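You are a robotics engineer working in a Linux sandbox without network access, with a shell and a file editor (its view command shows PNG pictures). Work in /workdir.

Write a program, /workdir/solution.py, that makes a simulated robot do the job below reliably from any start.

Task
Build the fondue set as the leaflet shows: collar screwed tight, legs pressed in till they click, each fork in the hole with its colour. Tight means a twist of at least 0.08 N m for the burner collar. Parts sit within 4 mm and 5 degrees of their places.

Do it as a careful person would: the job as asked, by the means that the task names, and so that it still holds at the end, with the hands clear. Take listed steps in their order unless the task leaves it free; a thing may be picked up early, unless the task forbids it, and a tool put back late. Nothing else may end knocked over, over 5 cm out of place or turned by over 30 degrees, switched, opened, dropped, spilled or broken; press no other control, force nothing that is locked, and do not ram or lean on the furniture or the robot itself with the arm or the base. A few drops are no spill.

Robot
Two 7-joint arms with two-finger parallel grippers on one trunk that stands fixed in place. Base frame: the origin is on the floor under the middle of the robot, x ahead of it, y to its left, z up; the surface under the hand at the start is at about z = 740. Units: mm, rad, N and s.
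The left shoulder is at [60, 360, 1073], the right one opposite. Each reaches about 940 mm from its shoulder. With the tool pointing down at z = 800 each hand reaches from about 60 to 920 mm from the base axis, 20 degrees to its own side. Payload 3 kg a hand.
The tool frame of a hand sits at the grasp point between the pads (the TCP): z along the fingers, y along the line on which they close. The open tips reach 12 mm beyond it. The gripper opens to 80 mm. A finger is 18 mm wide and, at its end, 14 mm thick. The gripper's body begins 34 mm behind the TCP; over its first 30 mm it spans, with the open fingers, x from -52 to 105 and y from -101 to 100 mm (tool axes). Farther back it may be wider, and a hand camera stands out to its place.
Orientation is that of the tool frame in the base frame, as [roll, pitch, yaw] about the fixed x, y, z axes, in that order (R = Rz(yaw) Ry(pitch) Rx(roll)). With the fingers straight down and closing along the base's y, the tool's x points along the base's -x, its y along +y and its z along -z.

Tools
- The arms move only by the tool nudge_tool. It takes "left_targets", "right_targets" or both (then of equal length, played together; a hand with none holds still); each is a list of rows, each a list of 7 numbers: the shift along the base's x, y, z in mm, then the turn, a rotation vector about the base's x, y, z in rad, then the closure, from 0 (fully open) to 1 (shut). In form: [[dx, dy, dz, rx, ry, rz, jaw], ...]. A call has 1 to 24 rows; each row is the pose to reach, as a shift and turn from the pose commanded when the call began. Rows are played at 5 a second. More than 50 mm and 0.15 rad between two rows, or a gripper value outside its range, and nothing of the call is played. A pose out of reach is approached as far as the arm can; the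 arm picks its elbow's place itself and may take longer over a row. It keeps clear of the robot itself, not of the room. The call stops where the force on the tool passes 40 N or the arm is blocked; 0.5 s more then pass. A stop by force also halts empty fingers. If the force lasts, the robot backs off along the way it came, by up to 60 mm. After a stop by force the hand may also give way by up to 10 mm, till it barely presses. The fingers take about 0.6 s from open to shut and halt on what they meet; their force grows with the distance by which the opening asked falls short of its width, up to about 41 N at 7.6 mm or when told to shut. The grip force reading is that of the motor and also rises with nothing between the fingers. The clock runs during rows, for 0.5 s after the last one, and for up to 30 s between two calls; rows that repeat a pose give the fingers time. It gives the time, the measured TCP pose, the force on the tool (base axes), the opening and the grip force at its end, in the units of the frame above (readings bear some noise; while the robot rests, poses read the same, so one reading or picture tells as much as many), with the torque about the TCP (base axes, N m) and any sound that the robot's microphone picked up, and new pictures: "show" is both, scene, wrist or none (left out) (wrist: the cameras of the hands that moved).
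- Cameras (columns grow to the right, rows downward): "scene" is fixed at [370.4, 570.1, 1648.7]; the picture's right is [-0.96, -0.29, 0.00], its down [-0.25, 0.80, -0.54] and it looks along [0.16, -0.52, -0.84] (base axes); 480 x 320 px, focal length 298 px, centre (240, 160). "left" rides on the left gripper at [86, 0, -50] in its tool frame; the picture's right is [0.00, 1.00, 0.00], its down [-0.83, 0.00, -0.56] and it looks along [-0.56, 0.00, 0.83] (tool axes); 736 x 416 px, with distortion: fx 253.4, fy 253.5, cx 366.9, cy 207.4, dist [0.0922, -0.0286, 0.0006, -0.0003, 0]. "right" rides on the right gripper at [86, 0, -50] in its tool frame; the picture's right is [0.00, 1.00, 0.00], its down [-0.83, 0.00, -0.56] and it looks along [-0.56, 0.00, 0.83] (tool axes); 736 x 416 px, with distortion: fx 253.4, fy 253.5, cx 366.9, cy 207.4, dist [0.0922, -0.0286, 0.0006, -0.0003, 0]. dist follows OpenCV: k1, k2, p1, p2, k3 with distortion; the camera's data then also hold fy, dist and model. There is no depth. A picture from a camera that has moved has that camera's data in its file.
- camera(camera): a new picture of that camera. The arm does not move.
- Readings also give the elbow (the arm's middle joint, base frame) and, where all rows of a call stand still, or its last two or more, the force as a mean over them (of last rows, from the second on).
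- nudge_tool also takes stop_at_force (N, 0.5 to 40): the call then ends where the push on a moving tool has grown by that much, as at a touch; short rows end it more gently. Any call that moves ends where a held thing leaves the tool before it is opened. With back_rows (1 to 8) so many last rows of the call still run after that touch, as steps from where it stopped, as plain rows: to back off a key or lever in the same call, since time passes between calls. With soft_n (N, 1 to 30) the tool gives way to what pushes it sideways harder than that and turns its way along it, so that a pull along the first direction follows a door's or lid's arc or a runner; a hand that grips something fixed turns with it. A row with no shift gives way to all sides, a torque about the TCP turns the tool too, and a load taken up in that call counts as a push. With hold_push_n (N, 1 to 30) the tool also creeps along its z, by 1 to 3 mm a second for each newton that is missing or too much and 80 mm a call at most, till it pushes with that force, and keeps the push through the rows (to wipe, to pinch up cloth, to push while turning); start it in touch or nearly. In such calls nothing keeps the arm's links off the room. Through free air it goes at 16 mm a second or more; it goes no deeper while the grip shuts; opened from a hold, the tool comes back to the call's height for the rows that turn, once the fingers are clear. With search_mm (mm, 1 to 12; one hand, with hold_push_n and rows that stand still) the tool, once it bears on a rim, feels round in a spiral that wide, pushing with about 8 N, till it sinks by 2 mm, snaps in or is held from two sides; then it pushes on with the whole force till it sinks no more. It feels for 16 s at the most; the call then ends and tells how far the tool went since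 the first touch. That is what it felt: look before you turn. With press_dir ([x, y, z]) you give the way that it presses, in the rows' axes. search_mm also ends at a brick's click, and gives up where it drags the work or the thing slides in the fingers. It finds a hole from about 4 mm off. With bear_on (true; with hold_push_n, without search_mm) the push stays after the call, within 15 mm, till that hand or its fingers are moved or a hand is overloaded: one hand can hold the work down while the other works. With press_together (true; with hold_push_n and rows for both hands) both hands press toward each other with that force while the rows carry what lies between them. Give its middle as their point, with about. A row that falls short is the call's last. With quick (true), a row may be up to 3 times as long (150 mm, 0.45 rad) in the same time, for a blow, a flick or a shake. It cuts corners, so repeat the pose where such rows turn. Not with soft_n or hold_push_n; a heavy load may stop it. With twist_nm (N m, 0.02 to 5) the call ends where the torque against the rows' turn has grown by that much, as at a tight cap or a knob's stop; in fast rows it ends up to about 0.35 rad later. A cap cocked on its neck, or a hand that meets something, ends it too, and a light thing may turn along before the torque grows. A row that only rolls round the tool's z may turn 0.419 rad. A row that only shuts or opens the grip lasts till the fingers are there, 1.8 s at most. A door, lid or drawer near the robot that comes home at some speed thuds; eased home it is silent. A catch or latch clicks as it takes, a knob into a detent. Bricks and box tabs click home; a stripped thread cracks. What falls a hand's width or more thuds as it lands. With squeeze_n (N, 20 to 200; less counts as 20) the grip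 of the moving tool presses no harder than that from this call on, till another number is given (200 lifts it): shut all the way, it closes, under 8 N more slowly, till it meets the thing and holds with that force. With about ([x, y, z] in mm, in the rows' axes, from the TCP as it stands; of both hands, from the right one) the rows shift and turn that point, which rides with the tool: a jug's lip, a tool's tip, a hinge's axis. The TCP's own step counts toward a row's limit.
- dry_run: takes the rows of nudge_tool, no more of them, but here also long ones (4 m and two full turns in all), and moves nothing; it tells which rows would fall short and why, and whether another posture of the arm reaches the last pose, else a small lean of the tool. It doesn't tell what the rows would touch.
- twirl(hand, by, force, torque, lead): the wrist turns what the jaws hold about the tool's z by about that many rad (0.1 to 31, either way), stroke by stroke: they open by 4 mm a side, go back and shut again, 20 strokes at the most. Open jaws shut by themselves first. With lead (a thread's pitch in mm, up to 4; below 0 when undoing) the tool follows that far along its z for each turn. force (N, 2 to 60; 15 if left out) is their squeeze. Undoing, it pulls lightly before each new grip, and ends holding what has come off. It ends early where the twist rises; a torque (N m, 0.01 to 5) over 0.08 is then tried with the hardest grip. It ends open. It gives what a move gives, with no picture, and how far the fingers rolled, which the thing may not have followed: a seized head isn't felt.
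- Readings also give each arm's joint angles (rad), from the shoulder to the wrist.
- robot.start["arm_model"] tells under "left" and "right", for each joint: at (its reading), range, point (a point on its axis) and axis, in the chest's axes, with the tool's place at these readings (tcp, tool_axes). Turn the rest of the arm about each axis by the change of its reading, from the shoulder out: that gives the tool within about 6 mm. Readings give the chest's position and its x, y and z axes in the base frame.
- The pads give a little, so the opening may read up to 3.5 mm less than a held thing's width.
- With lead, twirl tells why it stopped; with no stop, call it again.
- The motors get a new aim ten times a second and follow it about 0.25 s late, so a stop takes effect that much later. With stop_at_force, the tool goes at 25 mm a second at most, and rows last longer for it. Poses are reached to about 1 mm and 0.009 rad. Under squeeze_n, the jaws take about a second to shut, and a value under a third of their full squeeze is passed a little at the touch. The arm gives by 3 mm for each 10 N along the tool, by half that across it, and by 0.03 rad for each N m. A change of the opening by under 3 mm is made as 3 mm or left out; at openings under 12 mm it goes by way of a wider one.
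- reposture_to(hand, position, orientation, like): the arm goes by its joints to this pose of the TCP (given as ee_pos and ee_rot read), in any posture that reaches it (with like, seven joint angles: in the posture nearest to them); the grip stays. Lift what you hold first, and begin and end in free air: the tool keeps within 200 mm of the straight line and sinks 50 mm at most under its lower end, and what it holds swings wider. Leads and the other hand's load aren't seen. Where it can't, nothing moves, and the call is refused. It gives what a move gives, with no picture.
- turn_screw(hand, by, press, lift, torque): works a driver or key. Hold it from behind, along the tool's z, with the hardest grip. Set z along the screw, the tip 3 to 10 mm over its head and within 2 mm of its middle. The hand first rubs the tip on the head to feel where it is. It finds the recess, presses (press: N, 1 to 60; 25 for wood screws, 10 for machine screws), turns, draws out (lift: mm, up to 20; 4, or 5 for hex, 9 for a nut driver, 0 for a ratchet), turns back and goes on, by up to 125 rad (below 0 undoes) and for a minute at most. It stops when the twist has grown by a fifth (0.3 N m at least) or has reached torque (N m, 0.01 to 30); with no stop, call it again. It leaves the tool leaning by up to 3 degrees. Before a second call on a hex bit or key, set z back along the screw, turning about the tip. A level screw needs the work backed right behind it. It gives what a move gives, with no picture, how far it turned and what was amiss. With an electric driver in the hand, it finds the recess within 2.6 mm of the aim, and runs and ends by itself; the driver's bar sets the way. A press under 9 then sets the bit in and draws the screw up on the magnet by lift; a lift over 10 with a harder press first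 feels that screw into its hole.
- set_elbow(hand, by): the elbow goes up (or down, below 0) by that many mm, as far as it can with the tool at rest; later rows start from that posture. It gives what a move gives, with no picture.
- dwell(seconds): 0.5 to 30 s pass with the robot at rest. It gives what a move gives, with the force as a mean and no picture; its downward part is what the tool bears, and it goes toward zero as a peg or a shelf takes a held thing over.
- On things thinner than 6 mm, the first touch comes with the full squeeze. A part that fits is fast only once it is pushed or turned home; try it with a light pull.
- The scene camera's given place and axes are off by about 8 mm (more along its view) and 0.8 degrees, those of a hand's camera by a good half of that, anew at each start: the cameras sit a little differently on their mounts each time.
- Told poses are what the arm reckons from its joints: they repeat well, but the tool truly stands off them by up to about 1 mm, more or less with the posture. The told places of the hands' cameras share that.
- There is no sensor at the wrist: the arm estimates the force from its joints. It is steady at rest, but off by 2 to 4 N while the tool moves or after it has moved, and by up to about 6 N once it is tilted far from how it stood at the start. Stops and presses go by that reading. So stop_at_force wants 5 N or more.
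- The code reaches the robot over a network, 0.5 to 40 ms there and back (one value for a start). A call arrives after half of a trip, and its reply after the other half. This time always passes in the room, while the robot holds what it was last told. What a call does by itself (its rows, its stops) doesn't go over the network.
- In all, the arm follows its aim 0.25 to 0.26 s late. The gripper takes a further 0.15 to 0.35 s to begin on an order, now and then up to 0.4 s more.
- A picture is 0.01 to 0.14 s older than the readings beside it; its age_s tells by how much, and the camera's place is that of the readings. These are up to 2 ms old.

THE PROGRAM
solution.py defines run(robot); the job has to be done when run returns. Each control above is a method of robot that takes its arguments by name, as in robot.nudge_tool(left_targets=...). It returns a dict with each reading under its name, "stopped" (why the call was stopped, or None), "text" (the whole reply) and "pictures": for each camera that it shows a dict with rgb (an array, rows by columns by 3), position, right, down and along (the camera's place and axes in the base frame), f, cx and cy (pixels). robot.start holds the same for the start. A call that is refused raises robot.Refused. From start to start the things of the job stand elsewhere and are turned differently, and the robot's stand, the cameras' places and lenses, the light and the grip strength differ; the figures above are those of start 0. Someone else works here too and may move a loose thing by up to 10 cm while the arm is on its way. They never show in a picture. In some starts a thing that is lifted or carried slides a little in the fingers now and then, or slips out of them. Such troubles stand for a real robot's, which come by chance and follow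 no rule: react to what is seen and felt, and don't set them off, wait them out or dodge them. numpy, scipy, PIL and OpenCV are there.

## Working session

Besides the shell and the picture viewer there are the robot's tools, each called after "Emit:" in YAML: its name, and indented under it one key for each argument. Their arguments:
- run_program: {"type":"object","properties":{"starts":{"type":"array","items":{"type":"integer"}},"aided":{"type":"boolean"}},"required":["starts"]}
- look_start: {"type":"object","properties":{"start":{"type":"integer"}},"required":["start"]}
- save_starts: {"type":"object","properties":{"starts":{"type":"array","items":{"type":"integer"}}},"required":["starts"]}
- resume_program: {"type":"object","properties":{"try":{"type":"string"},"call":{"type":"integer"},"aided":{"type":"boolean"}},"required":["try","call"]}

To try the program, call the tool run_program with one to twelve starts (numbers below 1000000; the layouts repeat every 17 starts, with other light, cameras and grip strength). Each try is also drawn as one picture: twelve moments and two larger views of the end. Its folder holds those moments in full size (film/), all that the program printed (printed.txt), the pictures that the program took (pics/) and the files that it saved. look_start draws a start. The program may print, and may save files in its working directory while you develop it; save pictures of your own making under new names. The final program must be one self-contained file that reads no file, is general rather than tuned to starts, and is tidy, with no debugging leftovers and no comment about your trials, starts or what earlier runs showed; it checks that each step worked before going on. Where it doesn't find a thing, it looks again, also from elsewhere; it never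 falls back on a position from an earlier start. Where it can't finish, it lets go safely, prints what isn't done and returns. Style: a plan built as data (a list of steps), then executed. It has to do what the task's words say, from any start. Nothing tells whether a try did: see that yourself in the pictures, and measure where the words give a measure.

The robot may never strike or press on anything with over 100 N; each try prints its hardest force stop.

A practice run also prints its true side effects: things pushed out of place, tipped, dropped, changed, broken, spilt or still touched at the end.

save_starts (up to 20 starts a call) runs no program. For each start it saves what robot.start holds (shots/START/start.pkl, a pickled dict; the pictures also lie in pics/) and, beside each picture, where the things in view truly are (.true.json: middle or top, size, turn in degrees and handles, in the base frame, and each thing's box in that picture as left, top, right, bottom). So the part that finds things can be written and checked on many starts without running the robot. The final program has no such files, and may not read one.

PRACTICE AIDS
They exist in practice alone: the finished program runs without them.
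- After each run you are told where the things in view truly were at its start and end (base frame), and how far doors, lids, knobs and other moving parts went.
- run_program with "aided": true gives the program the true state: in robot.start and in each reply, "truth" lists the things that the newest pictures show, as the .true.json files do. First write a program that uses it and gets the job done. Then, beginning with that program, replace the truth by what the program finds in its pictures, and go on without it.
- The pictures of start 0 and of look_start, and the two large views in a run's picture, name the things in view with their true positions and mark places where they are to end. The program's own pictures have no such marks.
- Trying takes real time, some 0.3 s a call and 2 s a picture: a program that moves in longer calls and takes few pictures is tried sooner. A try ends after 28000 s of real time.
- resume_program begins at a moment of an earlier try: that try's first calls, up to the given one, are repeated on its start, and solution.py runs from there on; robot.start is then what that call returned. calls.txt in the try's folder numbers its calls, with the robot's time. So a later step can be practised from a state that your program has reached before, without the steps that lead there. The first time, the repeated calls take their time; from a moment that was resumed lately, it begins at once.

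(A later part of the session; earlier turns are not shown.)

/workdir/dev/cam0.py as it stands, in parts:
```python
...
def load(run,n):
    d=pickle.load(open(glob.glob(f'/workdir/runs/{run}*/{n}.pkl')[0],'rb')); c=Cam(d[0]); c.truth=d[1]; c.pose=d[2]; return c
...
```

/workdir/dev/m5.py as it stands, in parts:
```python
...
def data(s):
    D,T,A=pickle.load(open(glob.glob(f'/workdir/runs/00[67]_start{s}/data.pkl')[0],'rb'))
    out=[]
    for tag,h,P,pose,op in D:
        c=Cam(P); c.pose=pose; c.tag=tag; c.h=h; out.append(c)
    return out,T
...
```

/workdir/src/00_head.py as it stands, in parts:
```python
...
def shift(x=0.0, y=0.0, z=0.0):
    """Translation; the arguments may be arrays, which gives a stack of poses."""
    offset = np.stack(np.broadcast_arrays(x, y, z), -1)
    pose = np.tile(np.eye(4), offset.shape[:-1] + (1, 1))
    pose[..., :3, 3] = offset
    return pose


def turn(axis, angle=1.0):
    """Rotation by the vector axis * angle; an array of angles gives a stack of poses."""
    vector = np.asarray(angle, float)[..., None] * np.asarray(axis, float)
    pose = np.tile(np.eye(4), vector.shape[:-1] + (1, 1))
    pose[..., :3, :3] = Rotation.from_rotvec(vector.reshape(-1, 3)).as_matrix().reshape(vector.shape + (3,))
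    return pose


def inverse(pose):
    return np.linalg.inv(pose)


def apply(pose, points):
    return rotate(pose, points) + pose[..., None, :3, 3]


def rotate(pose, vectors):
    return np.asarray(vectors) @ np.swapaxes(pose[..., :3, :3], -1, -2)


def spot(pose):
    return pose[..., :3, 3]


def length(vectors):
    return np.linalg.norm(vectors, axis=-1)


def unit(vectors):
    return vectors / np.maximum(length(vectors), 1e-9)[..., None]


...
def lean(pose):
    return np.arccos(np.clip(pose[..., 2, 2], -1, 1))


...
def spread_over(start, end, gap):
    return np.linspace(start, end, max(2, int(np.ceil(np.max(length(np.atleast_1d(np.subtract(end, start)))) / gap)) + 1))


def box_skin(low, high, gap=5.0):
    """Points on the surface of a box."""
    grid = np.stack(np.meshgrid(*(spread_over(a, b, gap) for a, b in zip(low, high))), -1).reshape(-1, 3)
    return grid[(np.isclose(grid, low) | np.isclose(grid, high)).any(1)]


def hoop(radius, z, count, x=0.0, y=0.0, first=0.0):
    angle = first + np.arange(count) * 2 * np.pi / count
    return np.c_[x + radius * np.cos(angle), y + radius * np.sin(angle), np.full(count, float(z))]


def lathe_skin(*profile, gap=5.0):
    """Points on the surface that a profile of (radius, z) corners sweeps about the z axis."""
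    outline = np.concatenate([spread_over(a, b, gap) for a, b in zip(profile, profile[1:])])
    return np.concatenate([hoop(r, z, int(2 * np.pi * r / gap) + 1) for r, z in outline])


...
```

View /workdir/tmp/a.png

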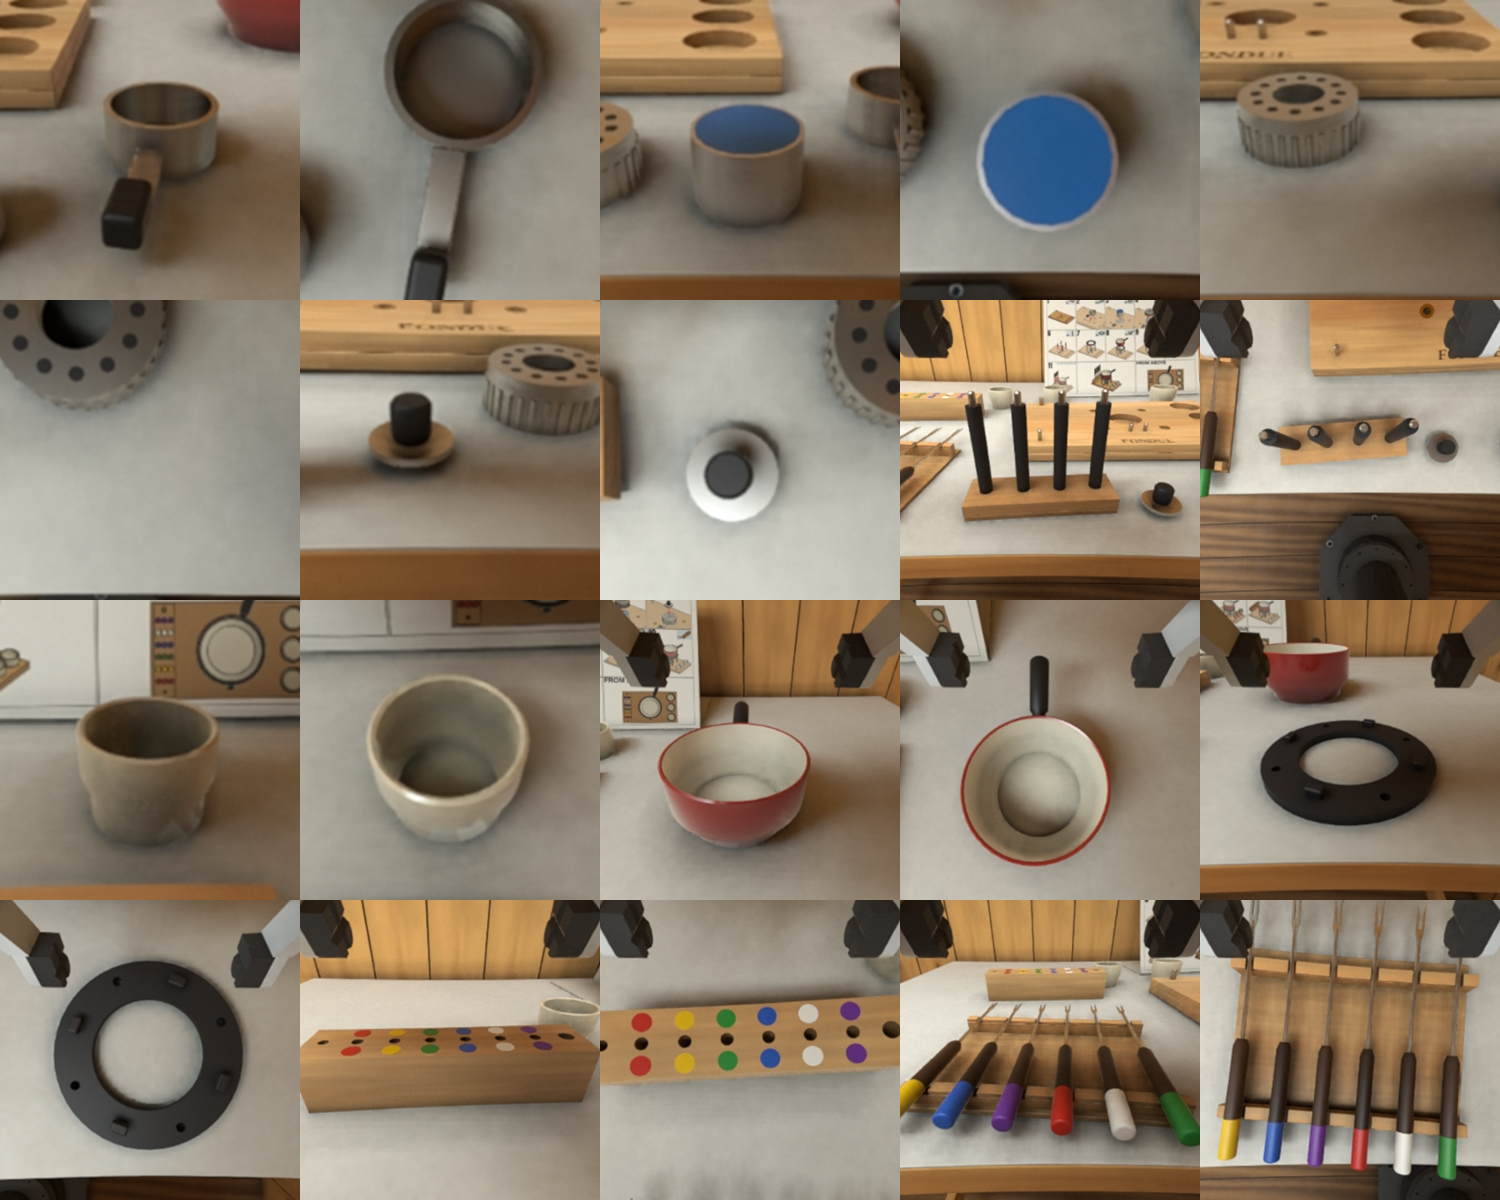

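View /workdir/tmp/b.png

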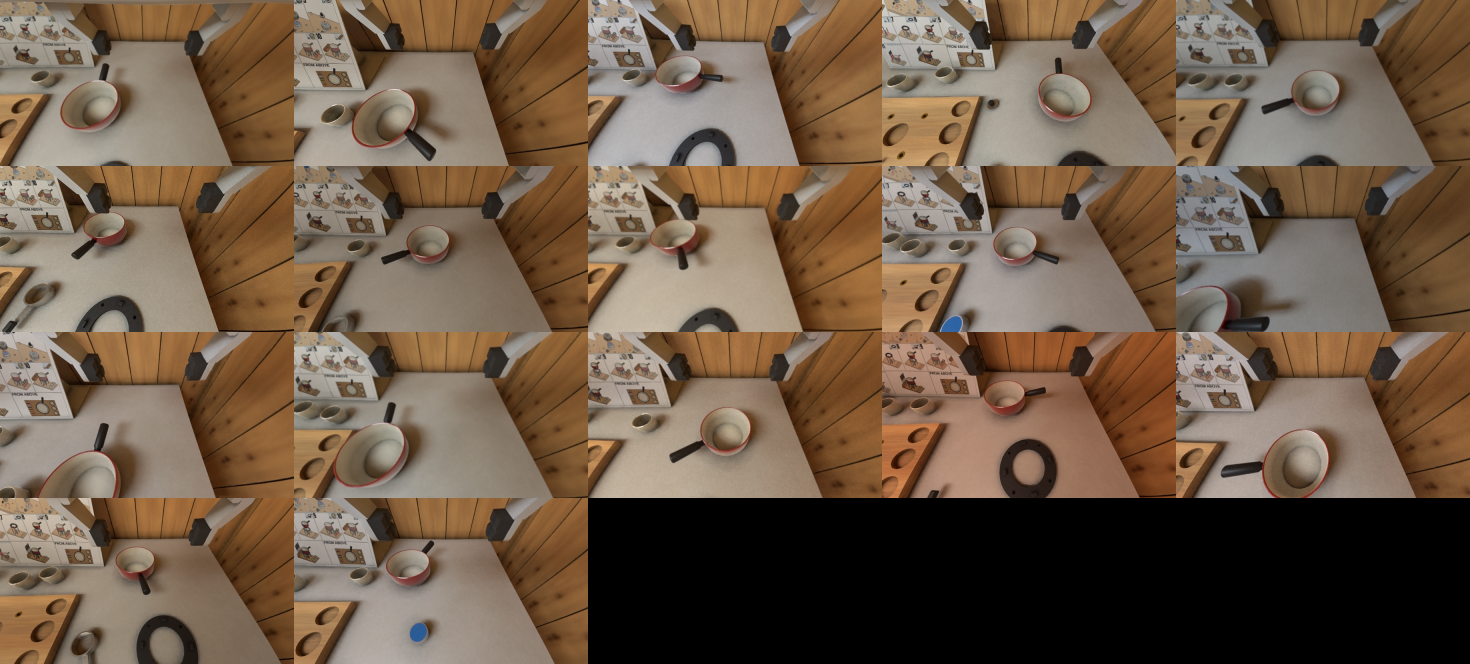

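```bash
cd /workdir; cat > src/10_parts.py <<'E'


# --------------------------------------------------------------------------------------------- parts

def edge_rows(points, tangents, facing, limb, tone):
    """Edge points: place, direction, the way the face looks, a rod's radius, and which side is brighter.

    Seen from the camera, tone +1 means brighter on the right of the direction (outside a circle or rod).
    """
    count = len(points)
    return np.c_[points, np.broadcast_to(tangents, (count, 3)), np.broadcast_to(facing, (count, 3)),
                 np.full(count, float(limb)), np.full(count, float(tone))]


def circle(radius, z, x=0.0, y=0.0, tone=0, on_side=False):
    radial = hoop(1, 0, int(np.clip(radius * 1.5, 8, 48)))
    return edge_rows(radial * radius + (x, y, z), np.cross(Z, radial), radial if on_side else Z, 0, tone)


def line(start, end, tone=0, facing=Z, limb=0.0, gap=5.0):
    marks = spread_over(np.array(start, float), end, gap)
    return edge_rows((marks[1:] + marks[:-1]) / 2, unit(marks[-1] - marks[0]), facing, limb, tone)


def rod(start, end, radius, tone=0, gap=5.0):
    """The two outlines of a cylinder, wherever they lie for the camera."""
    return np.r_[line(start, end, tone, 0, radius, gap), line(end, start, tone, 0, radius, gap)]


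def post(radius, low, high, x=0.0, y=0.0, tone=0, gap=5.0):
    return rod((x, y, low), (x, y, high), radius, tone, gap)


def frame(x0, x1, y0, y1, z, tone=0, gap=8.0):
    corners = [(x0, y0, z), (x1, y0, z), (x1, y1, z), (x0, y1, z)]
    return np.concatenate([line(a, b, tone, gap=gap) for a, b in zip(corners, corners[1:] + corners[:1])])


@dataclass(eq=False)
class Kind:
    """What a part looks like and how much room it takes, in its own frame."""
    name: str
    skin: np.ndarray
    outlines: list = ()
    swatches: list = ()             # (colour, points); the very first point is the one searched for
    rests: list = (np.eye(4),)      # its poses when it lies on a top at z = 0, the usual one first
    folds: int = 1                  # it looks the same so many times in a turn; 0 if it is round

    @cached_property
    def edges(self):
        return np.concatenate(self.outlines).astype(np.float32)

    @cached_property
    def middle(self):
        return (self.skin.min(0) + self.skin.max(0)) / 2

    @cached_property
    def radius(self):
        return length(self.skin - self.middle).max()


BOARD_TOP = 25.5
RECESS_DEPTH = 12.0
SOCKETS = [(x, y) for x in (45.3, -45.3) for y in (45.3, -45.3)]
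BOWL_RECESSES = [(x, -135.0) for x in (66.0, 0.0, -66.0)]
PINS = [(-58, 10.5), (-58, -10.5), (-88, 145), (88, 145)]
RAIL_HOLES = dict(zip(("red", "yellow", "green", "blue", "white", "purple"), np.arange(-65.0, 66, 26)))
LYING = turn(Y, -np.pi / 2)

BOARD = Kind(
    "board",
    np.concatenate([box_skin((-105, -175, -BOARD_TOP), (105, 175, 0))]
                   + [lathe_skin((3, 0), (3, 16)) + (x, y, 0) for x, y in PINS]),
    [frame(-105, 105, -175, 175, 0, gap=10), circle(27.2, 0),
     np.concatenate([circle(25.2, 0, x, y) for x, y in BOWL_RECESSES]),
     np.concatenate([circle(7.85, 0, x, y, tone=1) for x, y in SOCKETS]),
     np.concatenate([circle(4.0, 0, x, y, tone=1) for x, y in SOCKETS])],
    [("wood", [(0, 70, 0)] + [(x, y, 0) for x in (-92, 92) for y in (-165, -80, 0, 80, 165)]),
     ("table", [(x, y, -BOARD_TOP) for x, y in ((0, 205), (0, -205), (140, 100), (140, -100), (-130, 100), (-130, -100))])],
    [shift(z=BOARD_TOP)])

BURNER = Kind(
    "burner bowl",
    np.concatenate([lathe_skin((0, 0), (26.4, 0), (26.4, 26)), box_skin((-62, -6, 13), (-26, 6, 16)),
                    box_skin((-85, -6.5, 13), (-62, 6.5, 26))]),
    [circle(26.4, 26), circle(23.2, 26, tone=1), post(26.4, 4, 24),
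     line((-60, -6, 15.7), (-29, -6, 15.7), gap=4), line((-29, 6, 15.7), (-60, 6, 15.7), gap=4),
     rod((-83, 0, 20), (-64, 0, 20), 7.2, tone=1, gap=3)],
    [("black", [(-73, 0, 24), (-80, 0, 24), (-66, 0, 24)]), ("light", [(-45, 0, 16), (-73, 20, 10), (-73, -20, 10), (-102, 0, 10)])])

CUP = Kind(
    "fuel cup", lathe_skin((0, 0), (22, 0), (22, 33), (0, 33)),
    [circle(22, 33), circle(20.2, 33, tone=1), post(22, 4, 31)],
    [("blue", np.r_[[(0, 0, 33)], hoop(15, 33, 6)])], folds=0)

COLLAR = Kind(
    "burner collar", lathe_skin((29, 0), (29, 25), (12.5, 25)),
    [circle(27.6, 25), circle(12.5, 25, tone=1), post(29, 3, 20),
     np.concatenate([circle(2.3, 25, x, y, tone=1)[::2] for x, y, _ in hoop(20.7, 0, 12)])],
    [("dim", [(0, 0, 25)]), ("light", hoop(16, 25, 4))], folds=12)

SNUFFER = Kind(
    "snuffer", lathe_skin((0, 0), (11, 0), (11, 6), (17.4, 6), (17.4, 9), (8.2, 9), (8.2, 26), (0, 26)),
    [circle(17.4, 8.8), post(8.2, 10, 25, tone=1, gap=3), circle(8.2, 8.8, tone=1, on_side=True), circle(8.0, 25.7, tone=1)],
    [("black", np.r_[[(0, 0, 22)], hoop(4, 24, 3)]), ("light", hoop(28, 5, 6))], folds=0)

LEG = Kind(
    "stand leg", lathe_skin((0, 0), (3, 0), (3, 10), (6.2, 10), (6.2, 95), (3, 95), (3, 107), (0, 107)),
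    [post(6.2, 12, 93, tone=1), circle(6.2, 10, tone=1, on_side=True), circle(6.2, 95), post(3, 97, 106, gap=3)],
    [("black", [(0, 0, z) for z in (52, 20, 36, 68, 84)])],
    [shift(z=7), shift(z=6.2) @ LYING], folds=0)

RING = Kind(
    "pot ring",
    np.concatenate([lathe_skin((44, 0), (76, 0), (76, 9), (44, 9), (44, 0))]
                   + [apply(turn(Z, k * np.pi / 2), box_skin((58, -6, 9), (66, 6, 17))) for k in range(4)]),
    [circle(76, 9, tone=1), circle(44, 9, tone=-1), circle(76, 0, tone=1, on_side=True),
     np.concatenate([circle(3.6, 9, x, y, tone=1) for x, y in SOCKETS])],
    [("black", hoop(60, 9, 8)), ("light", np.r_[hoop(25, 0, 3), hoop(95, 0, 4)])], folds=4)

POT = Kind(
    "cheese pot",
    np.concatenate([lathe_skin((0, 0), (54, 0), (72, 25), (72, 70.5)),
                    apply(shift(72, 0, 55) @ turn(Y, 1.41), lathe_skin((10, 0), (10, 80), (0, 80)))]),
    [circle(72, 70.5), circle(69, 70.5, tone=-1), post(72, 28, 68), rod((84, 0, 57), (147, 0, 67.4), 10, tone=1, gap=4)],
    [("black", [(x, 0, 43 + x / 6) for x in (115, 95, 138)]), ("red", hoop(71, 68, 8, first=0.4))])

BOWL = Kind(
    "pickle bowl", lathe_skin((0, 0), (24, 0), (24, 12), (28, 24), (28, 42)),
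    [circle(28, 41), circle(25, 41, tone=1), post(28, 25, 40, gap=3), post(24.3, 2, 12, gap=4)],
    [("beige", np.r_[[(0, 0, 42)], hoop(14, 42, 5)])], folds=0)

RAIL = Kind(
    "fork rail", box_skin((-100, -22, 0), (100, 22, 45)),
    [frame(-100, 100, -22, 22, 45),
     np.concatenate([circle(6.1, 45, x, y) for x in RAIL_HOLES.values() for y in (-13.5, 13.5)]),
     np.concatenate([circle(3.9, 45, x, tone=1) for x in RAIL_HOLES.values()]),
     circle(3.3, 45, -88, tone=1), circle(5.3, 45, 88, tone=1)],
    [(colour, [(x, -13.5, 45), (x, 13.5, 45)]) for colour, x in RAIL_HOLES.items()])

FORK = Kind(
    "dipping fork", lathe_skin((3.5, 0), (3.5, 25), (1.5, 30), (1.5, 120), (6.5, 122), (6.5, 215), (0, 215)),
    [post(6.5, 126, 183, tone=1), post(6.5, 187, 213), circle(6.5, 185, on_side=True), circle(6.5, 215),
     post(1.6, 30, 116, gap=7), post(3.3, 3, 21)],
    [("black", [(0, 0, z) for z in (152, 128, 178)]), ("light", [(0, y, z) for y in (-15, 15) for z in (135, 170)])],
    [shift(z=20) @ LYING, shift(z=6.5) @ LYING], folds=0)

LEG_BLOCK = Kind("leg block", box_skin((-72, -22, 0), (72, 22, 17)))
FORK_RACK = Kind("fork rack", np.concatenate([box_skin((-42, -105, 0), (88, 105, 6))]
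                                             + [box_skin((x, -105, 6), (x + 10, 105, 21)) for x in (-42, 78)]))
E
cat > src/20_vision.py <<'E'


# -------------------------------------------------------------------------------------------- vision

# Each colour is a box in (brightness, redness, yellowness), all relative to the table's white.
COLOURS = {
    "black": ((0.0, -0.12, -0.15), (0.42, 0.16, 0.22)),
    "dim": ((0.0, -0.12, -0.15), (0.6, 0.16, 0.22)),
    "light": ((0.4, -1, -1), (9, 1, 1)),
    "table": ((0.55, -0.04, -0.04), (9, 0.04, 0.05)),
    "white": ((0.7, -0.04, -0.04), (9, 0.05, 0.08)),
    "beige": ((0.25, -0.03, 0.025), (1.1, 0.06, 0.16)),
    "wood": ((0.4, 0.06, 0.1), (1.3, 0.2, 0.28)),
    "red": ((0.15, 0.2, 0.0), (1.2, 1, 0.4)),
    "yellow": ((0.4, -0.02, 0.22), (1.3, 0.15, 0.6)),
    "green": ((0.15, -1, 0.0), (1.2, -0.06, 0.4)),
    "blue": ((0.15, -1, -1), (1.2, -0.04, -0.1)),
    "purple": ((0.15, 0.03, -1), (1.2, 0.3, -0.04)),
}
COLOUR_BLUR = np.array([0.12, 0.025, 0.025], np.float32)


def resemblance(shades, colour):
    low, high = np.array(COLOURS[colour], np.float32)
    outside = np.maximum(np.maximum(low - shades, shades - high), 0) / COLOUR_BLUR
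    return np.exp(-(outside ** 2).sum(-1))


class View:
    """A picture of a hand camera, with the pose of that hand."""

    def __init__(self, picture, tool, mount, hand, robot_skin):
        self.tool, self.mount, self.hand, self.robot_skin = tool, mount, hand, robot_skin
        self.focal = np.array([picture["f"], picture.get("fy", picture["f"])], np.float32)
        self.centre = np.array([picture["cx"], picture["cy"]], np.float32)
        self.lens = [float(k) for k in picture.get("dist", np.zeros(5))]
        self.image = cv2.GaussianBlur(np.asarray(picture["rgb"], np.float32), (0, 0), 0.7)
        self.size = np.array(self.image.shape[1::-1])
        self.veil = None

    @property
    def camera(self):
        return self.tool @ self.mount

    @cached_property
    def shades(self):
        bright = self.image.mean(-1)
        tint = np.ptp(self.image, axis=-1) / (bright + 1)
        pale = (bright >= np.percentile(bright, 40)) & (bright > 50)
        pale &= tint <= np.percentile(tint[pale], 25)
        red, green, blue = np.moveaxis(self.image / np.median(self.image[pale], 0), -1, 0)
        total = red + green + blue
        return np.stack([total / 3, (red - green) / (total + 0.1), ((red + green) / 2 - blue) / (total + 0.1)], -1)

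    @cached_property
    def slopes(self):
        """Per pixel: the edge's direction as a doubled angle, scaled by how clear it is, and the slope of brightness."""
        dx, dy = (cv2.Sobel(self.image, cv2.CV_32F, *order) for order in ((1, 0), (0, 1)))
        xx, yy, xy = (cv2.GaussianBlur((a * b).sum(-1), (0, 0), 0.9) for a, b in ((dx, dx), (dy, dy), (dx, dy)))
        power = xx + yy + max(8 * np.median(xx + yy), 1500)
        return np.stack([(xx - yy) / power, 2 * xy / power, dx.sum(-1), dy.sum(-1)], -1)

    def project(self, points):
        """Pixels and depths of points, and which of them lie in the picture."""
        camera = self.camera.astype(points.dtype)
        x, y, depth = np.moveaxis((points - spot(camera)) @ camera[:3, :3], -1, 0)
        x, y = np.clip(np.stack([x, y]) / np.maximum(depth, 1), -2, 2)
        k1, k2, p1, p2, k3 = self.lens
        r2 = x * x + y * y
        gain = 1 + r2 * (k1 + r2 * (k2 + r2 * k3))
        u = (x * gain + 2 * p1 * x * y + p2 * (r2 + 2 * x * x)) * self.focal[0] + self.centre[0]
        v = (y * gain + 2 * p2 * x * y + p1 * (r2 + 2 * y * y)) * self.focal[1] + self.centre[1]
        inside = (depth > 12) & (r2 < 3) & (u > 1) & (v > 1) & (u < self.size[0] - 2) & (v < self.size[1] - 2)
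        return np.stack([u, v], -1), depth, inside

    def sample(self, layer, pixels):
        u, v = (np.clip(pixels[..., k] + 0.5, 0, self.size[k] - 1).astype(np.int32) for k in (0, 1))
        return layer[v, u]

    def hide_behind(self, clutter):
        """From now on, ignore what the robot and these surface points hide."""
        pixels, depth, inside = self.project(np.r_[self.robot_skin, clutter].astype(np.float32))
        self.veil = np.full(self.image.shape[:2], 1e4, np.float32)
        bands = (12, 45, 70, 110, 180, 300, 2000)
        for near, far in zip(bands, bands[1:]):
            chosen = inside & (depth >= near) & (depth < far)
            layer = np.full_like(self.veil, 1e4)
            np.minimum.at(layer, tuple(np.rint(pixels[chosen, ::-1]).astype(int).T), depth[chosen])
            width = int(2.5 * self.focal[0] / max(near, 30)) * 2 + 1
            self.veil = np.minimum(self.veil, cv2.erode(layer, np.ones((width, width), np.uint8)))

    def sight(self, points):
        pixels, depth, inside = self.project(points)
        return pixels, inside & (depth < self.sample(self.veil, pixels) + 10)

    def trace(self, edges, poses):
        """Where edge points lie at these poses: in space, in the picture, their normals there, and if they show."""
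        points, tangents = apply(poses, edges[:, :3]), rotate(poses, edges[:, 3:6])
        to_eye = spot(self.camera).astype(points.dtype) - points
        across, limb = np.cross(tangents, to_eye), edges[:, 9:10]
        ratio = np.minimum(limb / (length(across)[..., None] + 1e-3), 1)
        across = unit(across)
        points = points + limb * (across * np.sqrt(1 - ratio ** 2) + np.cross(across, tangents) * ratio)
        pixels, seen = self.sight(points)
        along = unit(self.project(points + tangents)[0] - pixels)
        seen &= ((rotate(poses, edges[:, 6:9]) * to_eye).sum(-1) >= 0) & (ratio[..., 0] < 0.8)
        return points, pixels, np.stack([-along[..., 1], along[..., 0]], -1), seen

    def edge_support(self, edges, poses):
        """For each pose: how clearly the picture bears the visible edges out (0 to 1), and the share that is visible."""
        _, pixels, normals, seen = self.trace(edges, poses.astype(np.float32))
        cos2, sin2, dx, dy = np.moveaxis(self.sample(self.slopes, pixels), -1, 0)
        nx, ny = np.moveaxis(normals, -1, 0)
        support = np.maximum(cos2 * (nx * nx - ny * ny) + 2 * sin2 * nx * ny, 0) * (edges[:, 10] * (nx * dx + ny * dy) >= 0)
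        return (support * seen).sum(-1) / (seen.sum(-1) + 0.05 * len(edges)), seen.mean(-1)

    def colour_support(self, swatches, poses):
        """For each pose: how well the colours agree (0 to 1)."""
        marks = []
        for colour, points in swatches:
            pixels, seen = self.sight(apply(poses.astype(np.float32), np.float32(points)))
            marks.append(((resemblance(self.sample(self.shades, pixels), colour) * seen).sum(-1) + 0.1) / (seen.sum(-1) + 0.15))
        return np.mean(marks, 0)

    def find_edges(self, pixels, normals, tones, window):
        """Offsets along the normals to the edges that are really there, and how far each can be trusted."""
        steps = np.arange(-np.ceil(window) - 1.5, np.ceil(window) + 1.6, 0.5)
        probe = pixels[:, None] + steps[:, None] * normals[:, None]
        along = normals[:, None, ::-1] * (1, -1)
        profile = sum(cv2.remap(self.image, (probe + k * along).astype(np.float32), None, cv2.INTER_CUBIC) for k in (-1, 0, 1)) / 3
        rise = profile[:, 2:] - profile[:, :-2]
        strength = length(rise) * (tones[:, None] * rise.sum(-1) >= 0)
        before, here, after, steps = strength[:, :-2], strength[:, 1:-1], strength[:, 2:], steps[2:-2]
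        peaks = np.where((here >= before) & (here > after), here, 0)
        best = np.arange(len(pixels)), np.argmax(np.sqrt(peaks) * np.exp(-0.5 * (steps / window) ** 2), 1)
        fine = 0.25 * (before - after)[best] / np.minimum((before - 2 * here + after)[best], -1e-6)
        return steps[best[1]] + np.clip(fine, -0.5, 0.5), np.clip((peaks[best] - 2) / 10, 0, 1)


def twist(amounts):
    return shift(*np.moveaxis(amounts[..., :3], -1, 0)) @ turn(amounts[..., 3:])


@dataclass
class Guess:
    """A part's supposed pose, and how far it may be off along and about the axes of a frame."""
    kind: Kind
    pose: np.ndarray
    slack: tuple
    frame: np.ndarray = None
    change: np.ndarray = field(default_factory=lambda: np.zeros(6))

    def __post_init__(self):
        self.slack = np.array(self.slack, float)
        if self.frame is None:
            self.frame = shift(*apply(self.pose, [self.kind.middle])[0])

    def changed_by(self, change):
        return self.frame @ twist(change) @ inverse(self.frame) @ self.pose

    @property
    def best(self):
        return self.changed_by(self.change)


def resting(mm, rad):
    return mm, mm, 0.3, 0.003, 0.003, rad


def home_in(views, guess, rounds=4, count=400):
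    """Tries poses all over the guess's slack, then ever closer around the best one."""
    noise = np.random.default_rng(0).standard_normal((rounds, count, 6))
    noise[:, 0] = 0
    edges = guess.kind.edges[::1 + len(guess.kind.edges) // 160]
    for k in range(rounds):
        changes = guess.change + noise[k] * guess.slack * 0.45 ** k
        poses = guess.changed_by(changes)
        supports, shares = np.stack([view.edge_support(edges, poses) for view in views], 1)
        merit = (supports * shares).sum(0) / (shares.sum(0) + 0.05) - 0.004 * ((changes / guess.slack) ** 2).sum(1)
        guess.change = changes[np.argmax(merit)]


def adjust(views, guesses, mount_slack=(0.4, 0.4, 0.4, 0.001, 0.001, 0.001), windows=(2.5, 1.8, 1.3, 1.0)):
    """Least squares on the edges, for the guesses and the cameras' mounts together. Returns the fitted mounts."""
    mounts = {view.hand: view.mount for view in views}
    hands = list(mounts)
    state = np.array([guess.change for guess in guesses] + [np.zeros(6)] * len(hands))
    stiffness = np.concatenate([guess.slack for guess in guesses] + [mount_slack] * len(hands)) ** -2.0

    def effect(slopes, points, frame_):
        return np.c_[slopes @ frame_[:3, :3], np.cross(points - spot(frame_), slopes) @ frame_[:3, :3]]

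    for window in np.repeat(windows, 2):
        normal, pull = np.diag(stiffness), -stiffness * state.ravel()
        for view, (index, guess) in product(views, enumerate(guesses)):
            *traced, seen = view.trace(guess.kind.edges, guess.best)
            points, pixels, normals = (column[seen] for column in traced)
            if not seen.any():
                continue
            offsets, trust = view.find_edges(pixels, normals, guess.kind.edges[seen, 10], window)
            weights = trust / (1 + (offsets / (0.35 * window)) ** 2)
            slopes = ((view.project(points[:, None] + 0.1 * np.eye(3))[0] - pixels[:, None]) * normals[:, None]).sum(-1) / 0.1
            rows = np.zeros((len(points),) + state.shape)
            rows[:, index] = effect(slopes, points, guess.frame @ shift(*guess.change[:3]))
            rows[:, len(guesses) + hands.index(view.hand)] = -effect(slopes, points, view.camera)
            rows = rows.reshape(len(points), -1)
            normal += (rows.T * weights) @ rows
            pull += rows.T @ (weights * offsets)
        state = state + np.linalg.solve(normal, pull).reshape(state.shape)
        for guess, change in zip(guesses, state):
            guess.change = change
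        for view in views:
            view.mount = mounts[view.hand] @ twist(state[len(guesses) + hands.index(view.hand)])
    fitted = {view.hand: view.mount for view in views}
    for view in views:
        view.mount = mounts[view.hand]
    return fitted


def likeness(views, kind, pose):
    """How well the views agree with the part at this pose (0 to 1); near and full views count most."""
    supports, shares = np.array([view.edge_support(kind.edges, pose) for view in views]).T
    colours = np.array([view.colour_support(kind.swatches, pose) for view in views])
    weights = shares ** 2 / np.array([length(spot(view.camera) - apply(pose, [kind.middle])[0]) for view in views]) ** 2
    return (supports * (0.3 + 0.7 * colours)) @ weights / (weights.sum() + 1e-12) * min(1, shares.sum() / 0.2)


def best_apart(kind, poses, merits, count):
    """Indices of the best poses, leaving out those that lie where a better one does."""
    corners = apply(poses, kind.middle + np.outer((-0.5, 0.5), Z if kind.folds == 0 else X) * kind.radius * (kind.folds < 2))
    left, chosen = np.argsort(-merits), []
    while len(left) and len(chosen) < count:
        chosen.append(left[0])
        left = left[length(corners[left] - corners[left[0]]).max(-1) > 15]
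    return chosen


def sweep(view, kind, rest, low, high, count):
    """The likeliest poses of a part that lies like rest within a rectangle, judged from one view."""
    colour, points = kind.swatches[0]
    anchor = apply(rest, points[:1])[0]
    gap = max(2.5, kind.radius / 40)
    grid = np.stack(np.meshgrid(*(np.arange(a, b, gap) for a, b in zip(low, high)), anchor[2]), -1).reshape(-1, 3)
    pixels, seen = view.sight(grid)
    grid = grid[seen & (length(grid - spot(view.camera)) < 520) & (resemblance(view.sample(view.shades, pixels), colour) > 0.5)]
    folds = kind.folds or (0 if lean(rest) < 0.1 else 1)
    arm = length(apply(rest, kind.edges[:, :3])[:, :2] - anchor[:2]).max()
    yaws = np.linspace(0, 2 * np.pi / folds, int(arm * np.pi / gap / folds), endpoint=False) if folds else np.zeros(1)
    turned = (turn(Z, yaws) @ shift(*-anchor) @ rest).astype(np.float32)
    pairs = np.stack(np.meshgrid(np.arange(len(grid)), np.arange(len(yaws))), -1).reshape(-1, 2)

    def poses_of(some):
        poses = turned[some[:, 1]]
        poses[:, :3, 3] += grid[some[:, 0]]
        return poses

    def judge(poses, edges):
        merit = 0.3 + 0.7 * view.colour_support(kind.swatches, poses)
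        if len(edges):
            support, share = view.edge_support(edges, poses)
            merit *= support * np.minimum(share / 0.4, 1)
        return merit

    if not len(pairs):
        return []
    for samples, keep in ((0, 20000), (24, 1500), (200, 300)):
        if len(pairs) > keep or keep == 300:
            edges = kind.edges[::1 + len(kind.edges) // samples] if samples else []
            merits = np.concatenate([judge(poses_of(some), edges) for some in np.array_split(pairs, 1 + len(pairs) // 5000)])
            order = np.argsort(-merits)[:keep]
            pairs, merits = pairs[order], merits[order]
    poses = poses_of(pairs).astype(float)
    return [poses[k] for k in best_apart(kind, poses, merits, count)]


def search(views, kind, rest, low, high, count):
    """Up to count (likeness, pose) pairs for a part within a rectangle, the best first."""
    poses = np.array([pose for view in views for pose in sweep(view, kind, rest, low, high, count + 1)])
    if not len(poses):
        return []
    found = []
    for k in best_apart(kind, poses, np.array([likeness(views, kind, pose) for pose in poses]), count + 3):
        guess = Guess(kind, poses[k], resting(3, 3 / kind.radius))
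        near = [view for view in views if view.edge_support(kind.edges, poses[k])[1] > 0.15]
        if near:
            home_in(near, guess, 2, 150)
            adjust(near, [guess], windows=(2, 1.2))
            found.append(guess.best)
    merits = np.array([likeness(views, kind, pose) for pose in found])
    return [(merits[k], found[k]) for k in best_apart(kind, np.array(found), merits, count)] if found else []
E
cat > dev/lib.py <<'E'
import sys, glob, pickle, time, os
for _f in sorted(glob.glob('/workdir/src/*.py')):
    exec(compile(open(_f).read(), _f, 'exec'), globals())
np.set_printoptions(precision=2, suppress=True, linewidth=200)
def save(n, im): cv2.imwrite(f'/workdir/tmp/{n}.png', np.ascontiguousarray(im[..., ::-1]))
NOM = np.array([[0, -.8274, -.5616, 86], [1, 0, 0, 0], [0, -.5616, .8274, -50], [0, 0, 0, 1.]])
def P4(p, R):
    M = np.eye(4); M[:3, :3] = R; M[:3, 3] = p; return M
def fingers0(op):
    f = np.r_[box_skin((-10, 0, -6), (10, 14, 12)), box_skin((-10, 4, -20), (10, 20, -6)), box_skin((-10, 6, -36), (10, 26, -20))] + (0, op / 2, 0)
    return np.r_[f, f * (1, -1, 1), box_skin((-22, -101, -60), (22, 101, -34))]
CALS = pickle.load(open('/workdir/dev/cals.pkl', 'rb'))
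def dataset(s, cal=True):
    D, T, A = pickle.load(open(glob.glob(f'/workdir/runs/00[67]_start{s}/data.pkl')[0], 'rb'))
    out = []
    for tag, h, P, pose, op in D:
        e = CALS[s][4:10] if h == 'left' else CALS[s][10:16]
        tool = P4(*pose)
        v = View(P, tool, NOM @ twist(np.r_[e[:3], e[3:] / 100]) if cal else NOM, h, apply(tool, fingers0(op))); v.tag = tag
        v.hide_behind(np.zeros((0, 3))); out.append(v)
    return out, T
def truth_pose(t, table=740):
    n = t['name']; c = np.array(t['centre'], float); yaw = np.radians(t['yaw']); base = shift(c[0], c[1], table)
    if n == 'fondue board': return BOARD, base @ turn(Z, yaw + np.pi / 2) @ shift(z=BOARD_TOP)
    if n == 'burner bowl': return BURNER, base @ turn(Z, yaw + np.pi / 2) @ shift(29.3)
    if n == 'cheese pot': return POT, base @ turn(Z, yaw - np.pi / 2) @ shift(-39.5)
    if n == 'fork rail': return RAIL, base @ turn(Z, yaw + np.pi / 2)
    if n == 'stand leg': return LEG, base @ shift(z=7)
    if 'dipping' in n: return FORK, base @ turn(Z, yaw + np.pi / 2) @ shift(107.5, 0, 20) @ LYING
    k = {'fuel cup': CUP, 'snuffer': SNUFFER, 'pot ring': RING, 'pickle bowl': BOWL, 'burner collar': COLLAR}[n]
    return k, base @ turn(Z, yaw)
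def overlay(view, items, size=300, pad=12, full=False):
    pts = []
    for kind, pose in items:
        _, u, _, seen = view.trace(kind.edges, pose); pts.append(u[seen])
    u = np.concatenate(pts) if pts else np.zeros((0, 2))
    if full or not len(u): lo = np.zeros(2, int); hi = view.size
    else: lo = np.maximum(u.min(0) - pad, 0).astype(int); hi = np.minimum(u.max(0) + pad, view.size).astype(int)
    k = size / max(hi - lo)
    im = np.clip(cv2.resize(view.image[lo[1]:hi[1], lo[0]:hi[0]], None, fx=k, fy=k, interpolation=cv2.INTER_CUBIC), 0, 255).astype(np.uint8)
    for q in (u - lo + .5) * k - .5: cv2.circle(im, tuple(int(v) for v in q * 16), 12, (0, 255, 0), -1, cv2.LINE_AA, 4)
    if full: return np.ascontiguousarray(im[::-1, ::-1])
    o = np.zeros((size, size, 3), np.uint8); o[:im.shape[0], :im.shape[1]] = im[:size, :size]; return np.ascontiguousarray(o[::-1, ::-1])
def montage(name, ims, cols):
    ims = list(ims)
    while len(ims) % cols: ims.append(ims[0] * 0)
    save(name, np.vstack([np.hstack(ims[i:i + cols]) for i in range(0, len(ims), cols)]))
E
cat > dev/t1.py <<'E'
from lib import *
from collections import defaultdict
E=defaultdict(list); S=defaultdict(list); ERR=defaultdict(list); POS={}
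for s in range(17):
    V,T=dataset(s); things=[truth_pose(t) for t in T]; POS[s]=[]
    for i,(k,p) in enumerate(things):
        cl=np.concatenate([apply(q,m.skin) for j,(m,q) in enumerate(things) if j!=i])
        c=apply(p,[k.middle])[0]
        W=[v for v in V if length(spot(v.camera)-c)<450 and v.project(c[None])[2][0]]
        W=sorted(W,key=lambda v:length(spot(v.camera)-c))[:5]
        if not W: continue
        for v in W: v.hide_behind(cl)
        g=Guess(k,p,resting(1.5,.3 if k is COLLAR else .02)); home_in(W,g,3,100); adjust(W,[g]); q=g.best; POS[s].append((k.name,q))
        ERR[k.name].append(np.r_[(inverse(p)@np.r_[apply(q,[k.middle])[0],1])[:3]-k.middle,np.degrees(g.change[5]),likeness(W,k,q)])
        for v in W:
            for j,e in enumerate(k.outlines):
                P,u,n,seen=v.trace(e,q)
                if seen.sum()<2: continue
                off,tr=v.find_edges(u[seen],n[seen],e[seen,10],1.5); sl=v.sample(v.slopes,u[seen])
                sc=v.project(P[seen])[1]/253
                E[k.name,j].append((np.median(off*sc),np.mean(tr),np.mean((sl[:,2:]*n[seen]).sum(1)>0),v.edge_support(e,q)[0]))
            for col,pts in k.swatches:
                u,seen=v.sight(apply(q,pts)); S[k.name,col]+=list(v.sample(v.shades,u)[seen])
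pickle.dump(POS,open('pos.pkl','wb'))
for k in ERR: a=np.array(ERR[k]); print(k,len(a),'mean',a.mean(0),'sd',a.std(0),'min like',a[:,4].min().round(2))
for k in E: print(k,'off,trust,bright,support',np.mean(E[k],0))
for k in S: a=np.array(S[k]); print(k,*np.percentile(a,[3,50,97],axis=0).T,'res',resemblance(a,k[1]).mean().round(2))
E
cd dev; time python3 t1.py
```

```text
board 17 mean [-0.08  0.21 -0.09  0.05  0.74] sd [0.34 0.3  0.24 0.33 0.03] min like 0.69
burner bowl 17 mean [ 0.01  0.07 -0.03  0.02  0.66] sd [0.58 0.44 0.14 0.4  0.07] min like 0.52
fuel cup 17 mean [-0.05 -0.07 -0.01  0.    0.77] sd [0.6  0.75 0.13 0.   0.03] min like 0.7
snuffer 17 mean [-0.09  0.24 -0.01  0.    0.59] sd [0.67 0.56 0.09 0.   0.05] min like 0.49
pot ring 17 mean [ 0.1  -0.13 -0.13  0.02  0.71] sd [0.51 0.52 0.13 0.31 0.04] min like 0.64
cheese pot 17 mean [ 0.03  0.05  0.14 -0.15  0.61] sd [0.72 0.44 0.14 0.48 0.04] min like 0.51
fork rail 17 mean [ 0.13  0.03 -0.01  0.09  0.65] sd [0.57 0.52 0.11 0.27 0.07] min like 0.5
dipping fork 102 mean [ 0.   -0.05  0.05  0.02  0.56] sd [0.12 0.47 0.58 0.39 0.05] min like 0.45
pickle bowl 51 mean [-0.06  0.08  0.19  0.    0.74] sd [0.64 0.65 0.2  0.   0.03] min like 0.61
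burner collar 10 mean [-0.09  0.15  0.04  2.95  0.59] sd [0.72 0.75 0.15 9.03 0.02] min like 0.55
stand leg 9 mean [-0.29  0.29  0.1   0.    0.61] sd [0.56 0.57 0.09 0.   0.09] min like 0.45
('board', 0) off,trust,bright,support [0.   0.99 0.43 0.72]
('board', 1) off,trust,bright,support [0.05 1.   1.   0.85]
('board', 2) off,trust,bright,support [0.08 1.   1.   0.82]
('board', 3) off,trust,bright,support [-0.07  0.98  0.98  0.83]
('board', 4) off,trust,bright,support [-0.08  0.96  0.97  0.66]
('burner bowl', 0) off,trust,bright,support [-0.26  0.96  0.86  0.73]
('burner bowl', 1) off,trust,bright,support [0.44 0.86 0.85 0.63]
('burner bowl', 2) off,trust,bright,support [-0.34  0.87  0.53  0.51]
('burner bowl', 3) off,trust,bright,support [0.05 0.93 0.75 0.69]
('burner bowl', 4) off,trust,bright,support [-0.12  0.98  0.63  0.76]
('burner bowl', 5) off,trust,bright,support [0.35 0.98 0.98 0.82]
('fuel cup', 0) off,trust,bright,support [-0.51  0.96  0.62  0.79]
('fuel cup', 1) off,trust,bright,support [0.07 0.99 0.94 0.82]
('fuel cup', 2) off,trust,bright,support [-0.09  0.8   0.47  0.54]
('snuffer', 0) off,trust,bright,support [0.1  0.89 0.49 0.69]
('snuffer', 1) off,trust,bright,support [-0.03  0.98  0.98  0.78]
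('snuffer', 2) off,trust,bright,support [-0.88  0.88  0.95  0.51]
('snuffer', 3) off,trust,bright,support [-0.58  0.72  0.74  0.49]
('pot ring', 0) off,trust,bright,support [-0.25  0.89  0.91  0.8 ]
('pot ring', 1) off,trust,bright,support [-0.3   0.77  0.18  0.67]
('pot ring', 2) off,trust,bright,support [-0.16  0.98  1.    0.82]
('pot ring', 3) off,trust,bright,support [-0.25  0.94  0.99  0.49]
('cheese pot', 0) off,trust,bright,support [0.02 0.9  0.67 0.74]
('cheese pot', 1) off,trust,bright,support [-0.11  0.96  0.11  0.76]
('cheese pot', 2) off,trust,bright,support [-1.19  0.83  0.34  0.54]
('cheese pot', 3) off,trust,bright,support [0.31 0.91 0.99 0.81]
('fork rail', 0) off,trust,bright,support [-0.16  0.89  0.5   0.63]
('fork rail', 1) off,trust,bright,support [-0.26  1.    0.69  0.7 ]
('fork rail', 2) off,trust,bright,support [-0.36  1.    0.98  0.58]
('fork rail', 3) off,trust,bright,support [-0.22  1.    0.98  0.5 ]
('fork rail', 4) off,trust,bright,support [-0.35  1.    1.    0.75]
('dipping fork', 0) off,trust,bright,support [-0.62  0.97  0.97  0.7 ]
('dipping fork', 1) off,trust,bright,support [-0.38  0.98  0.72  0.73]
('dipping fork', 2) off,trust,bright,support [-0.09  0.98  0.18  0.34]
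('dipping fork', 3) off,trust,bright,support [-0.58  0.96  0.56  0.48]
('dipping fork', 4) off,trust,bright,support [-0.03  0.9   0.74  0.5 ]
('dipping fork', 5) off,trust,bright,support [-0.33  0.98  0.97  0.66]
('pickle bowl', 0) off,trust,bright,support [-0.2   0.95  0.23  0.7 ]
('pickle bowl', 1) off,trust,bright,support [-0.21  1.    0.98  0.83]
('pickle bowl', 2) off,trust,bright,support [-0.06  0.93  0.08  0.62]
('pickle bowl', 3) off,trust,bright,support [0.27 0.92 0.07 0.48]
('burner collar', 0) off,trust,bright,support [1.25 0.68 0.55 0.54]
('burner collar', 1) off,trust,bright,support [0.1  0.93 0.93 0.74]
('burner collar', 2) off,trust,bright,support [0.04 0.96 0.2  0.5 ]
('burner collar', 3) off,trust,bright,support [0.01 0.99 1.   0.64]
('stand leg', 0) off,trust,bright,support [-0.26  0.87  0.83  0.65]
('stand leg', 1) off,trust,bright,support [-0.47  0.93  0.94  0.68]
('stand leg', 2) off,trust,bright,support [0.19 0.82 0.59 0.4 ]
('stand leg', 3) off,trust,bright,support [-0.23  0.97  0.26  0.42]
('board', 'wood') [0.54 0.76 0.94] [0.07 0.09 0.15] [0.11 0.15 0.2 ] res 1.0
('board', 'table') [0.36 0.81 0.99] [-0.    0.01  0.1 ] [-0.    0.01  0.15] res 0.86
('burner bowl', 'black') [0.13 0.23 0.46] [-0.01  0.03  0.09] [-0.03  0.03  0.12] res 0.98
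('burner bowl', 'light') [0.19 0.75 1.1 ] [-0.01  0.01  0.13] [-0.01  0.02  0.19] res 0.92
('fuel cup', 'blue') [0.48 0.64 0.89] [-0.18 -0.15 -0.09] [-0.3  -0.27 -0.17] res 1.0
('snuffer', 'black') [0.15 0.3  0.65] [-0.02  0.    0.07] [-0.03 -0.01  0.09] res 0.85
('snuffer', 'light') [0.25 0.91 1.12] [-0.01  0.    0.07] [-0.01  0.    0.07] res 0.96
('pot ring', 'black') [0.08 0.19 0.33] [-0.01  0.02  0.07] [-0.02  0.01  0.09] res 1.0
('pot ring', 'light') [0.62 0.9  1.1 ] [-0.01  0.01  0.04] [-0.01  0.01  0.06] res 1.0
('cheese pot', 'black') [0.13 0.2  0.5 ] [-0.01  0.03  0.13] [-0.03  0.03  0.15] res 0.97
('cheese pot', 'red') [0.3  0.52 0.97] [0.03 0.17 0.34] [0.02 0.12 0.25] res 0.49
('fork rail', 'red') [0.33 0.43 0.61] [0.24 0.45 0.5 ] [0.21 0.28 0.31] res 1.0
('fork rail', 'yellow') [0.53 0.69 0.84] [0.05 0.1  0.13] [0.26 0.39 0.42] res 1.0
('fork rail', 'green') [0.3  0.41 0.61] [-0.3  -0.25 -0.06] [0.11 0.15 0.17] res 0.99
('fork rail', 'blue') [0.37 0.51 0.65] [-0.11 -0.08 -0.  ] [-0.32 -0.28 -0.13] res 0.92
('fork rail', 'white') [0.84 1.09 1.26] [-0.01  0.01  0.03] [-0.02  0.01  0.03] res 1.0
('fork rail', 'purple') [0.38 0.5  0.61] [0.13 0.15 0.18] [-0.2  -0.17 -0.1 ] res 1.0
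('dipping fork', 'black') [0.11 0.22 0.35] [0.04 0.1  0.14] [0.03 0.1  0.16] res 1.0
('dipping fork', 'light') [0.19 0.45 0.88] [0.   0.1  0.14] [-0.    0.14  0.18] res 0.83
('pickle bowl', 'beige') [0.3  0.47 0.65] [0.   0.02 0.04] [0.03 0.05 0.09] res 1.0
('burner collar', 'dim') [0.03 0.14 0.37] [-0.02  0.02  0.13] [-0.01  0.03  0.18] res 1.0
('burner collar', 'light') [0.46 0.6  1.49] [-0.01  0.06  0.11] [-0.03  0.07  0.15] res 0.99
('stand leg', 'black') [0.11 0.16 0.3 ] [-0.    0.05  0.09] [-0.01  0.06  0.12] res 0.99
real	2m6.507s
user	2m1.738s
sys	0m3.411s
```

```bash
cd /workdir/dev; cat > t2.py <<'E'
from lib import *
import cProfile
POS=pickle.load(open('pos.pkl','rb'))[0]
KINDS={k.name:k for k in (BOARD,BURNER,CUP,COLLAR,SNUFFER,LEG,RING,POT,BOWL,RAIL,FORK)}
def cu(run,n):
    P,T,pose=pickle.load(open(glob.glob(f'/workdir/runs/{run}*/{n}.pkl')[0],'rb'))
    tool=P4(*pose); out=[]
    h='left' if n.split('_')[0] in HL else 'right'
    e=CALS[0][4:10] if h=='left' else CALS[0][10:16]
    v=View(P,tool,NOM@twist(np.r_[e[:3],e[3:]/100]),h,apply(tool,fingers0(80))); v.hide_behind(np.zeros((0,3))); return v
HL=sys.argv[1].split(',')
ims=[]
for n,k in [('bowl',BURNER),('cup',CUP),('collar',COLLAR),('snuf',SNUFFER),('legs',LEG),('pb',BOWL),('pot',POT),('ring',RING),('rail',RAIL),('forks',FORK)]:
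    W=[cu('005' if n=='legs' else '004',f'{n}_{t}') for t in '0st']
    v=W[2]; c=spot(v.camera); a=v.camera[:3,2]; aim=c+a*(765-c[2])/a[2]
    p=min([q for m,q in POS if m==k.name],key=lambda q:length(apply(q,[k.middle])[0]-aim))
    if n=='collar': p=search(W,k,np.eye(4)@shift(z=740),aim[:2]-90,aim[:2]+90,1)[0][1]
    g=Guess(k,p,resting(1.5,.02)); home_in(W,g,3,100); adjust(W,[g]); q=g.best
    print(k.name,g.change,round(likeness(W,k,q),2))
    for j,e in enumerate(k.outlines):
        o=[]
        for v in W:
            P,u,nn,seen=v.trace(e,q)
            if seen.sum()<2: o.append(np.nan); continue
            off,tr=v.find_edges(u[seen],nn[seen],e[seen,10],2); o.append(np.median(off*v.project(P[seen])[1]/253))
        print('  ',j,np.array(o))
    ims+=[overlay(v,[(k,q)],300) for v in W]
montage('a',ims,6)
E
grep -n "look\|'left'" ../runs/004_start0/solution.py | tail -20
```

```text
13:        s.r=robot; s.last=robot.start; s.jaw={'left':0.,'right':0.}
14:        s.cmd={h:s.pose(h) for h in ('left','right')}
38:def look(b,h,name,tgt,dist,tilt=0.,yaw=0.):
44:    b.move('left',[470,450,1090])
48:        look(b,'right',f'lf{i}',o+u*ey+v*up,140,-0.45)
53:        look(b,'right',n+'_0',t,d+10,0.)
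54:        if n not in('pb','pot'): look(b,'right',n+'_t',t,d,0.55)
55:        else: look(b,'right',n+'_t',t,d+10,0.25)
56:        if n not in ('boardR','boardC'): look(b,'right',n+'_s',t,d+25,-0.45)
58:    b.move('left',[650,200,1100])
60:        look(b,'left',f'lf{i+6}',o+u*ey+v*up,150,-0.5)
61:    b.move('left',[650,200,1050],DOWN)
63:        b.move('left',[*b.cmd['left'][0][:2],960])
64:        b.move('left',[t[0],t[1],960],DOWN)
65:        look(b,'left',n+'_0',t,d+10,0.)
66:        look(b,'left',n+'_t',t,d,0.55)
67:        look(b,'left',n+'_s',t,d+25,-0.45)
```

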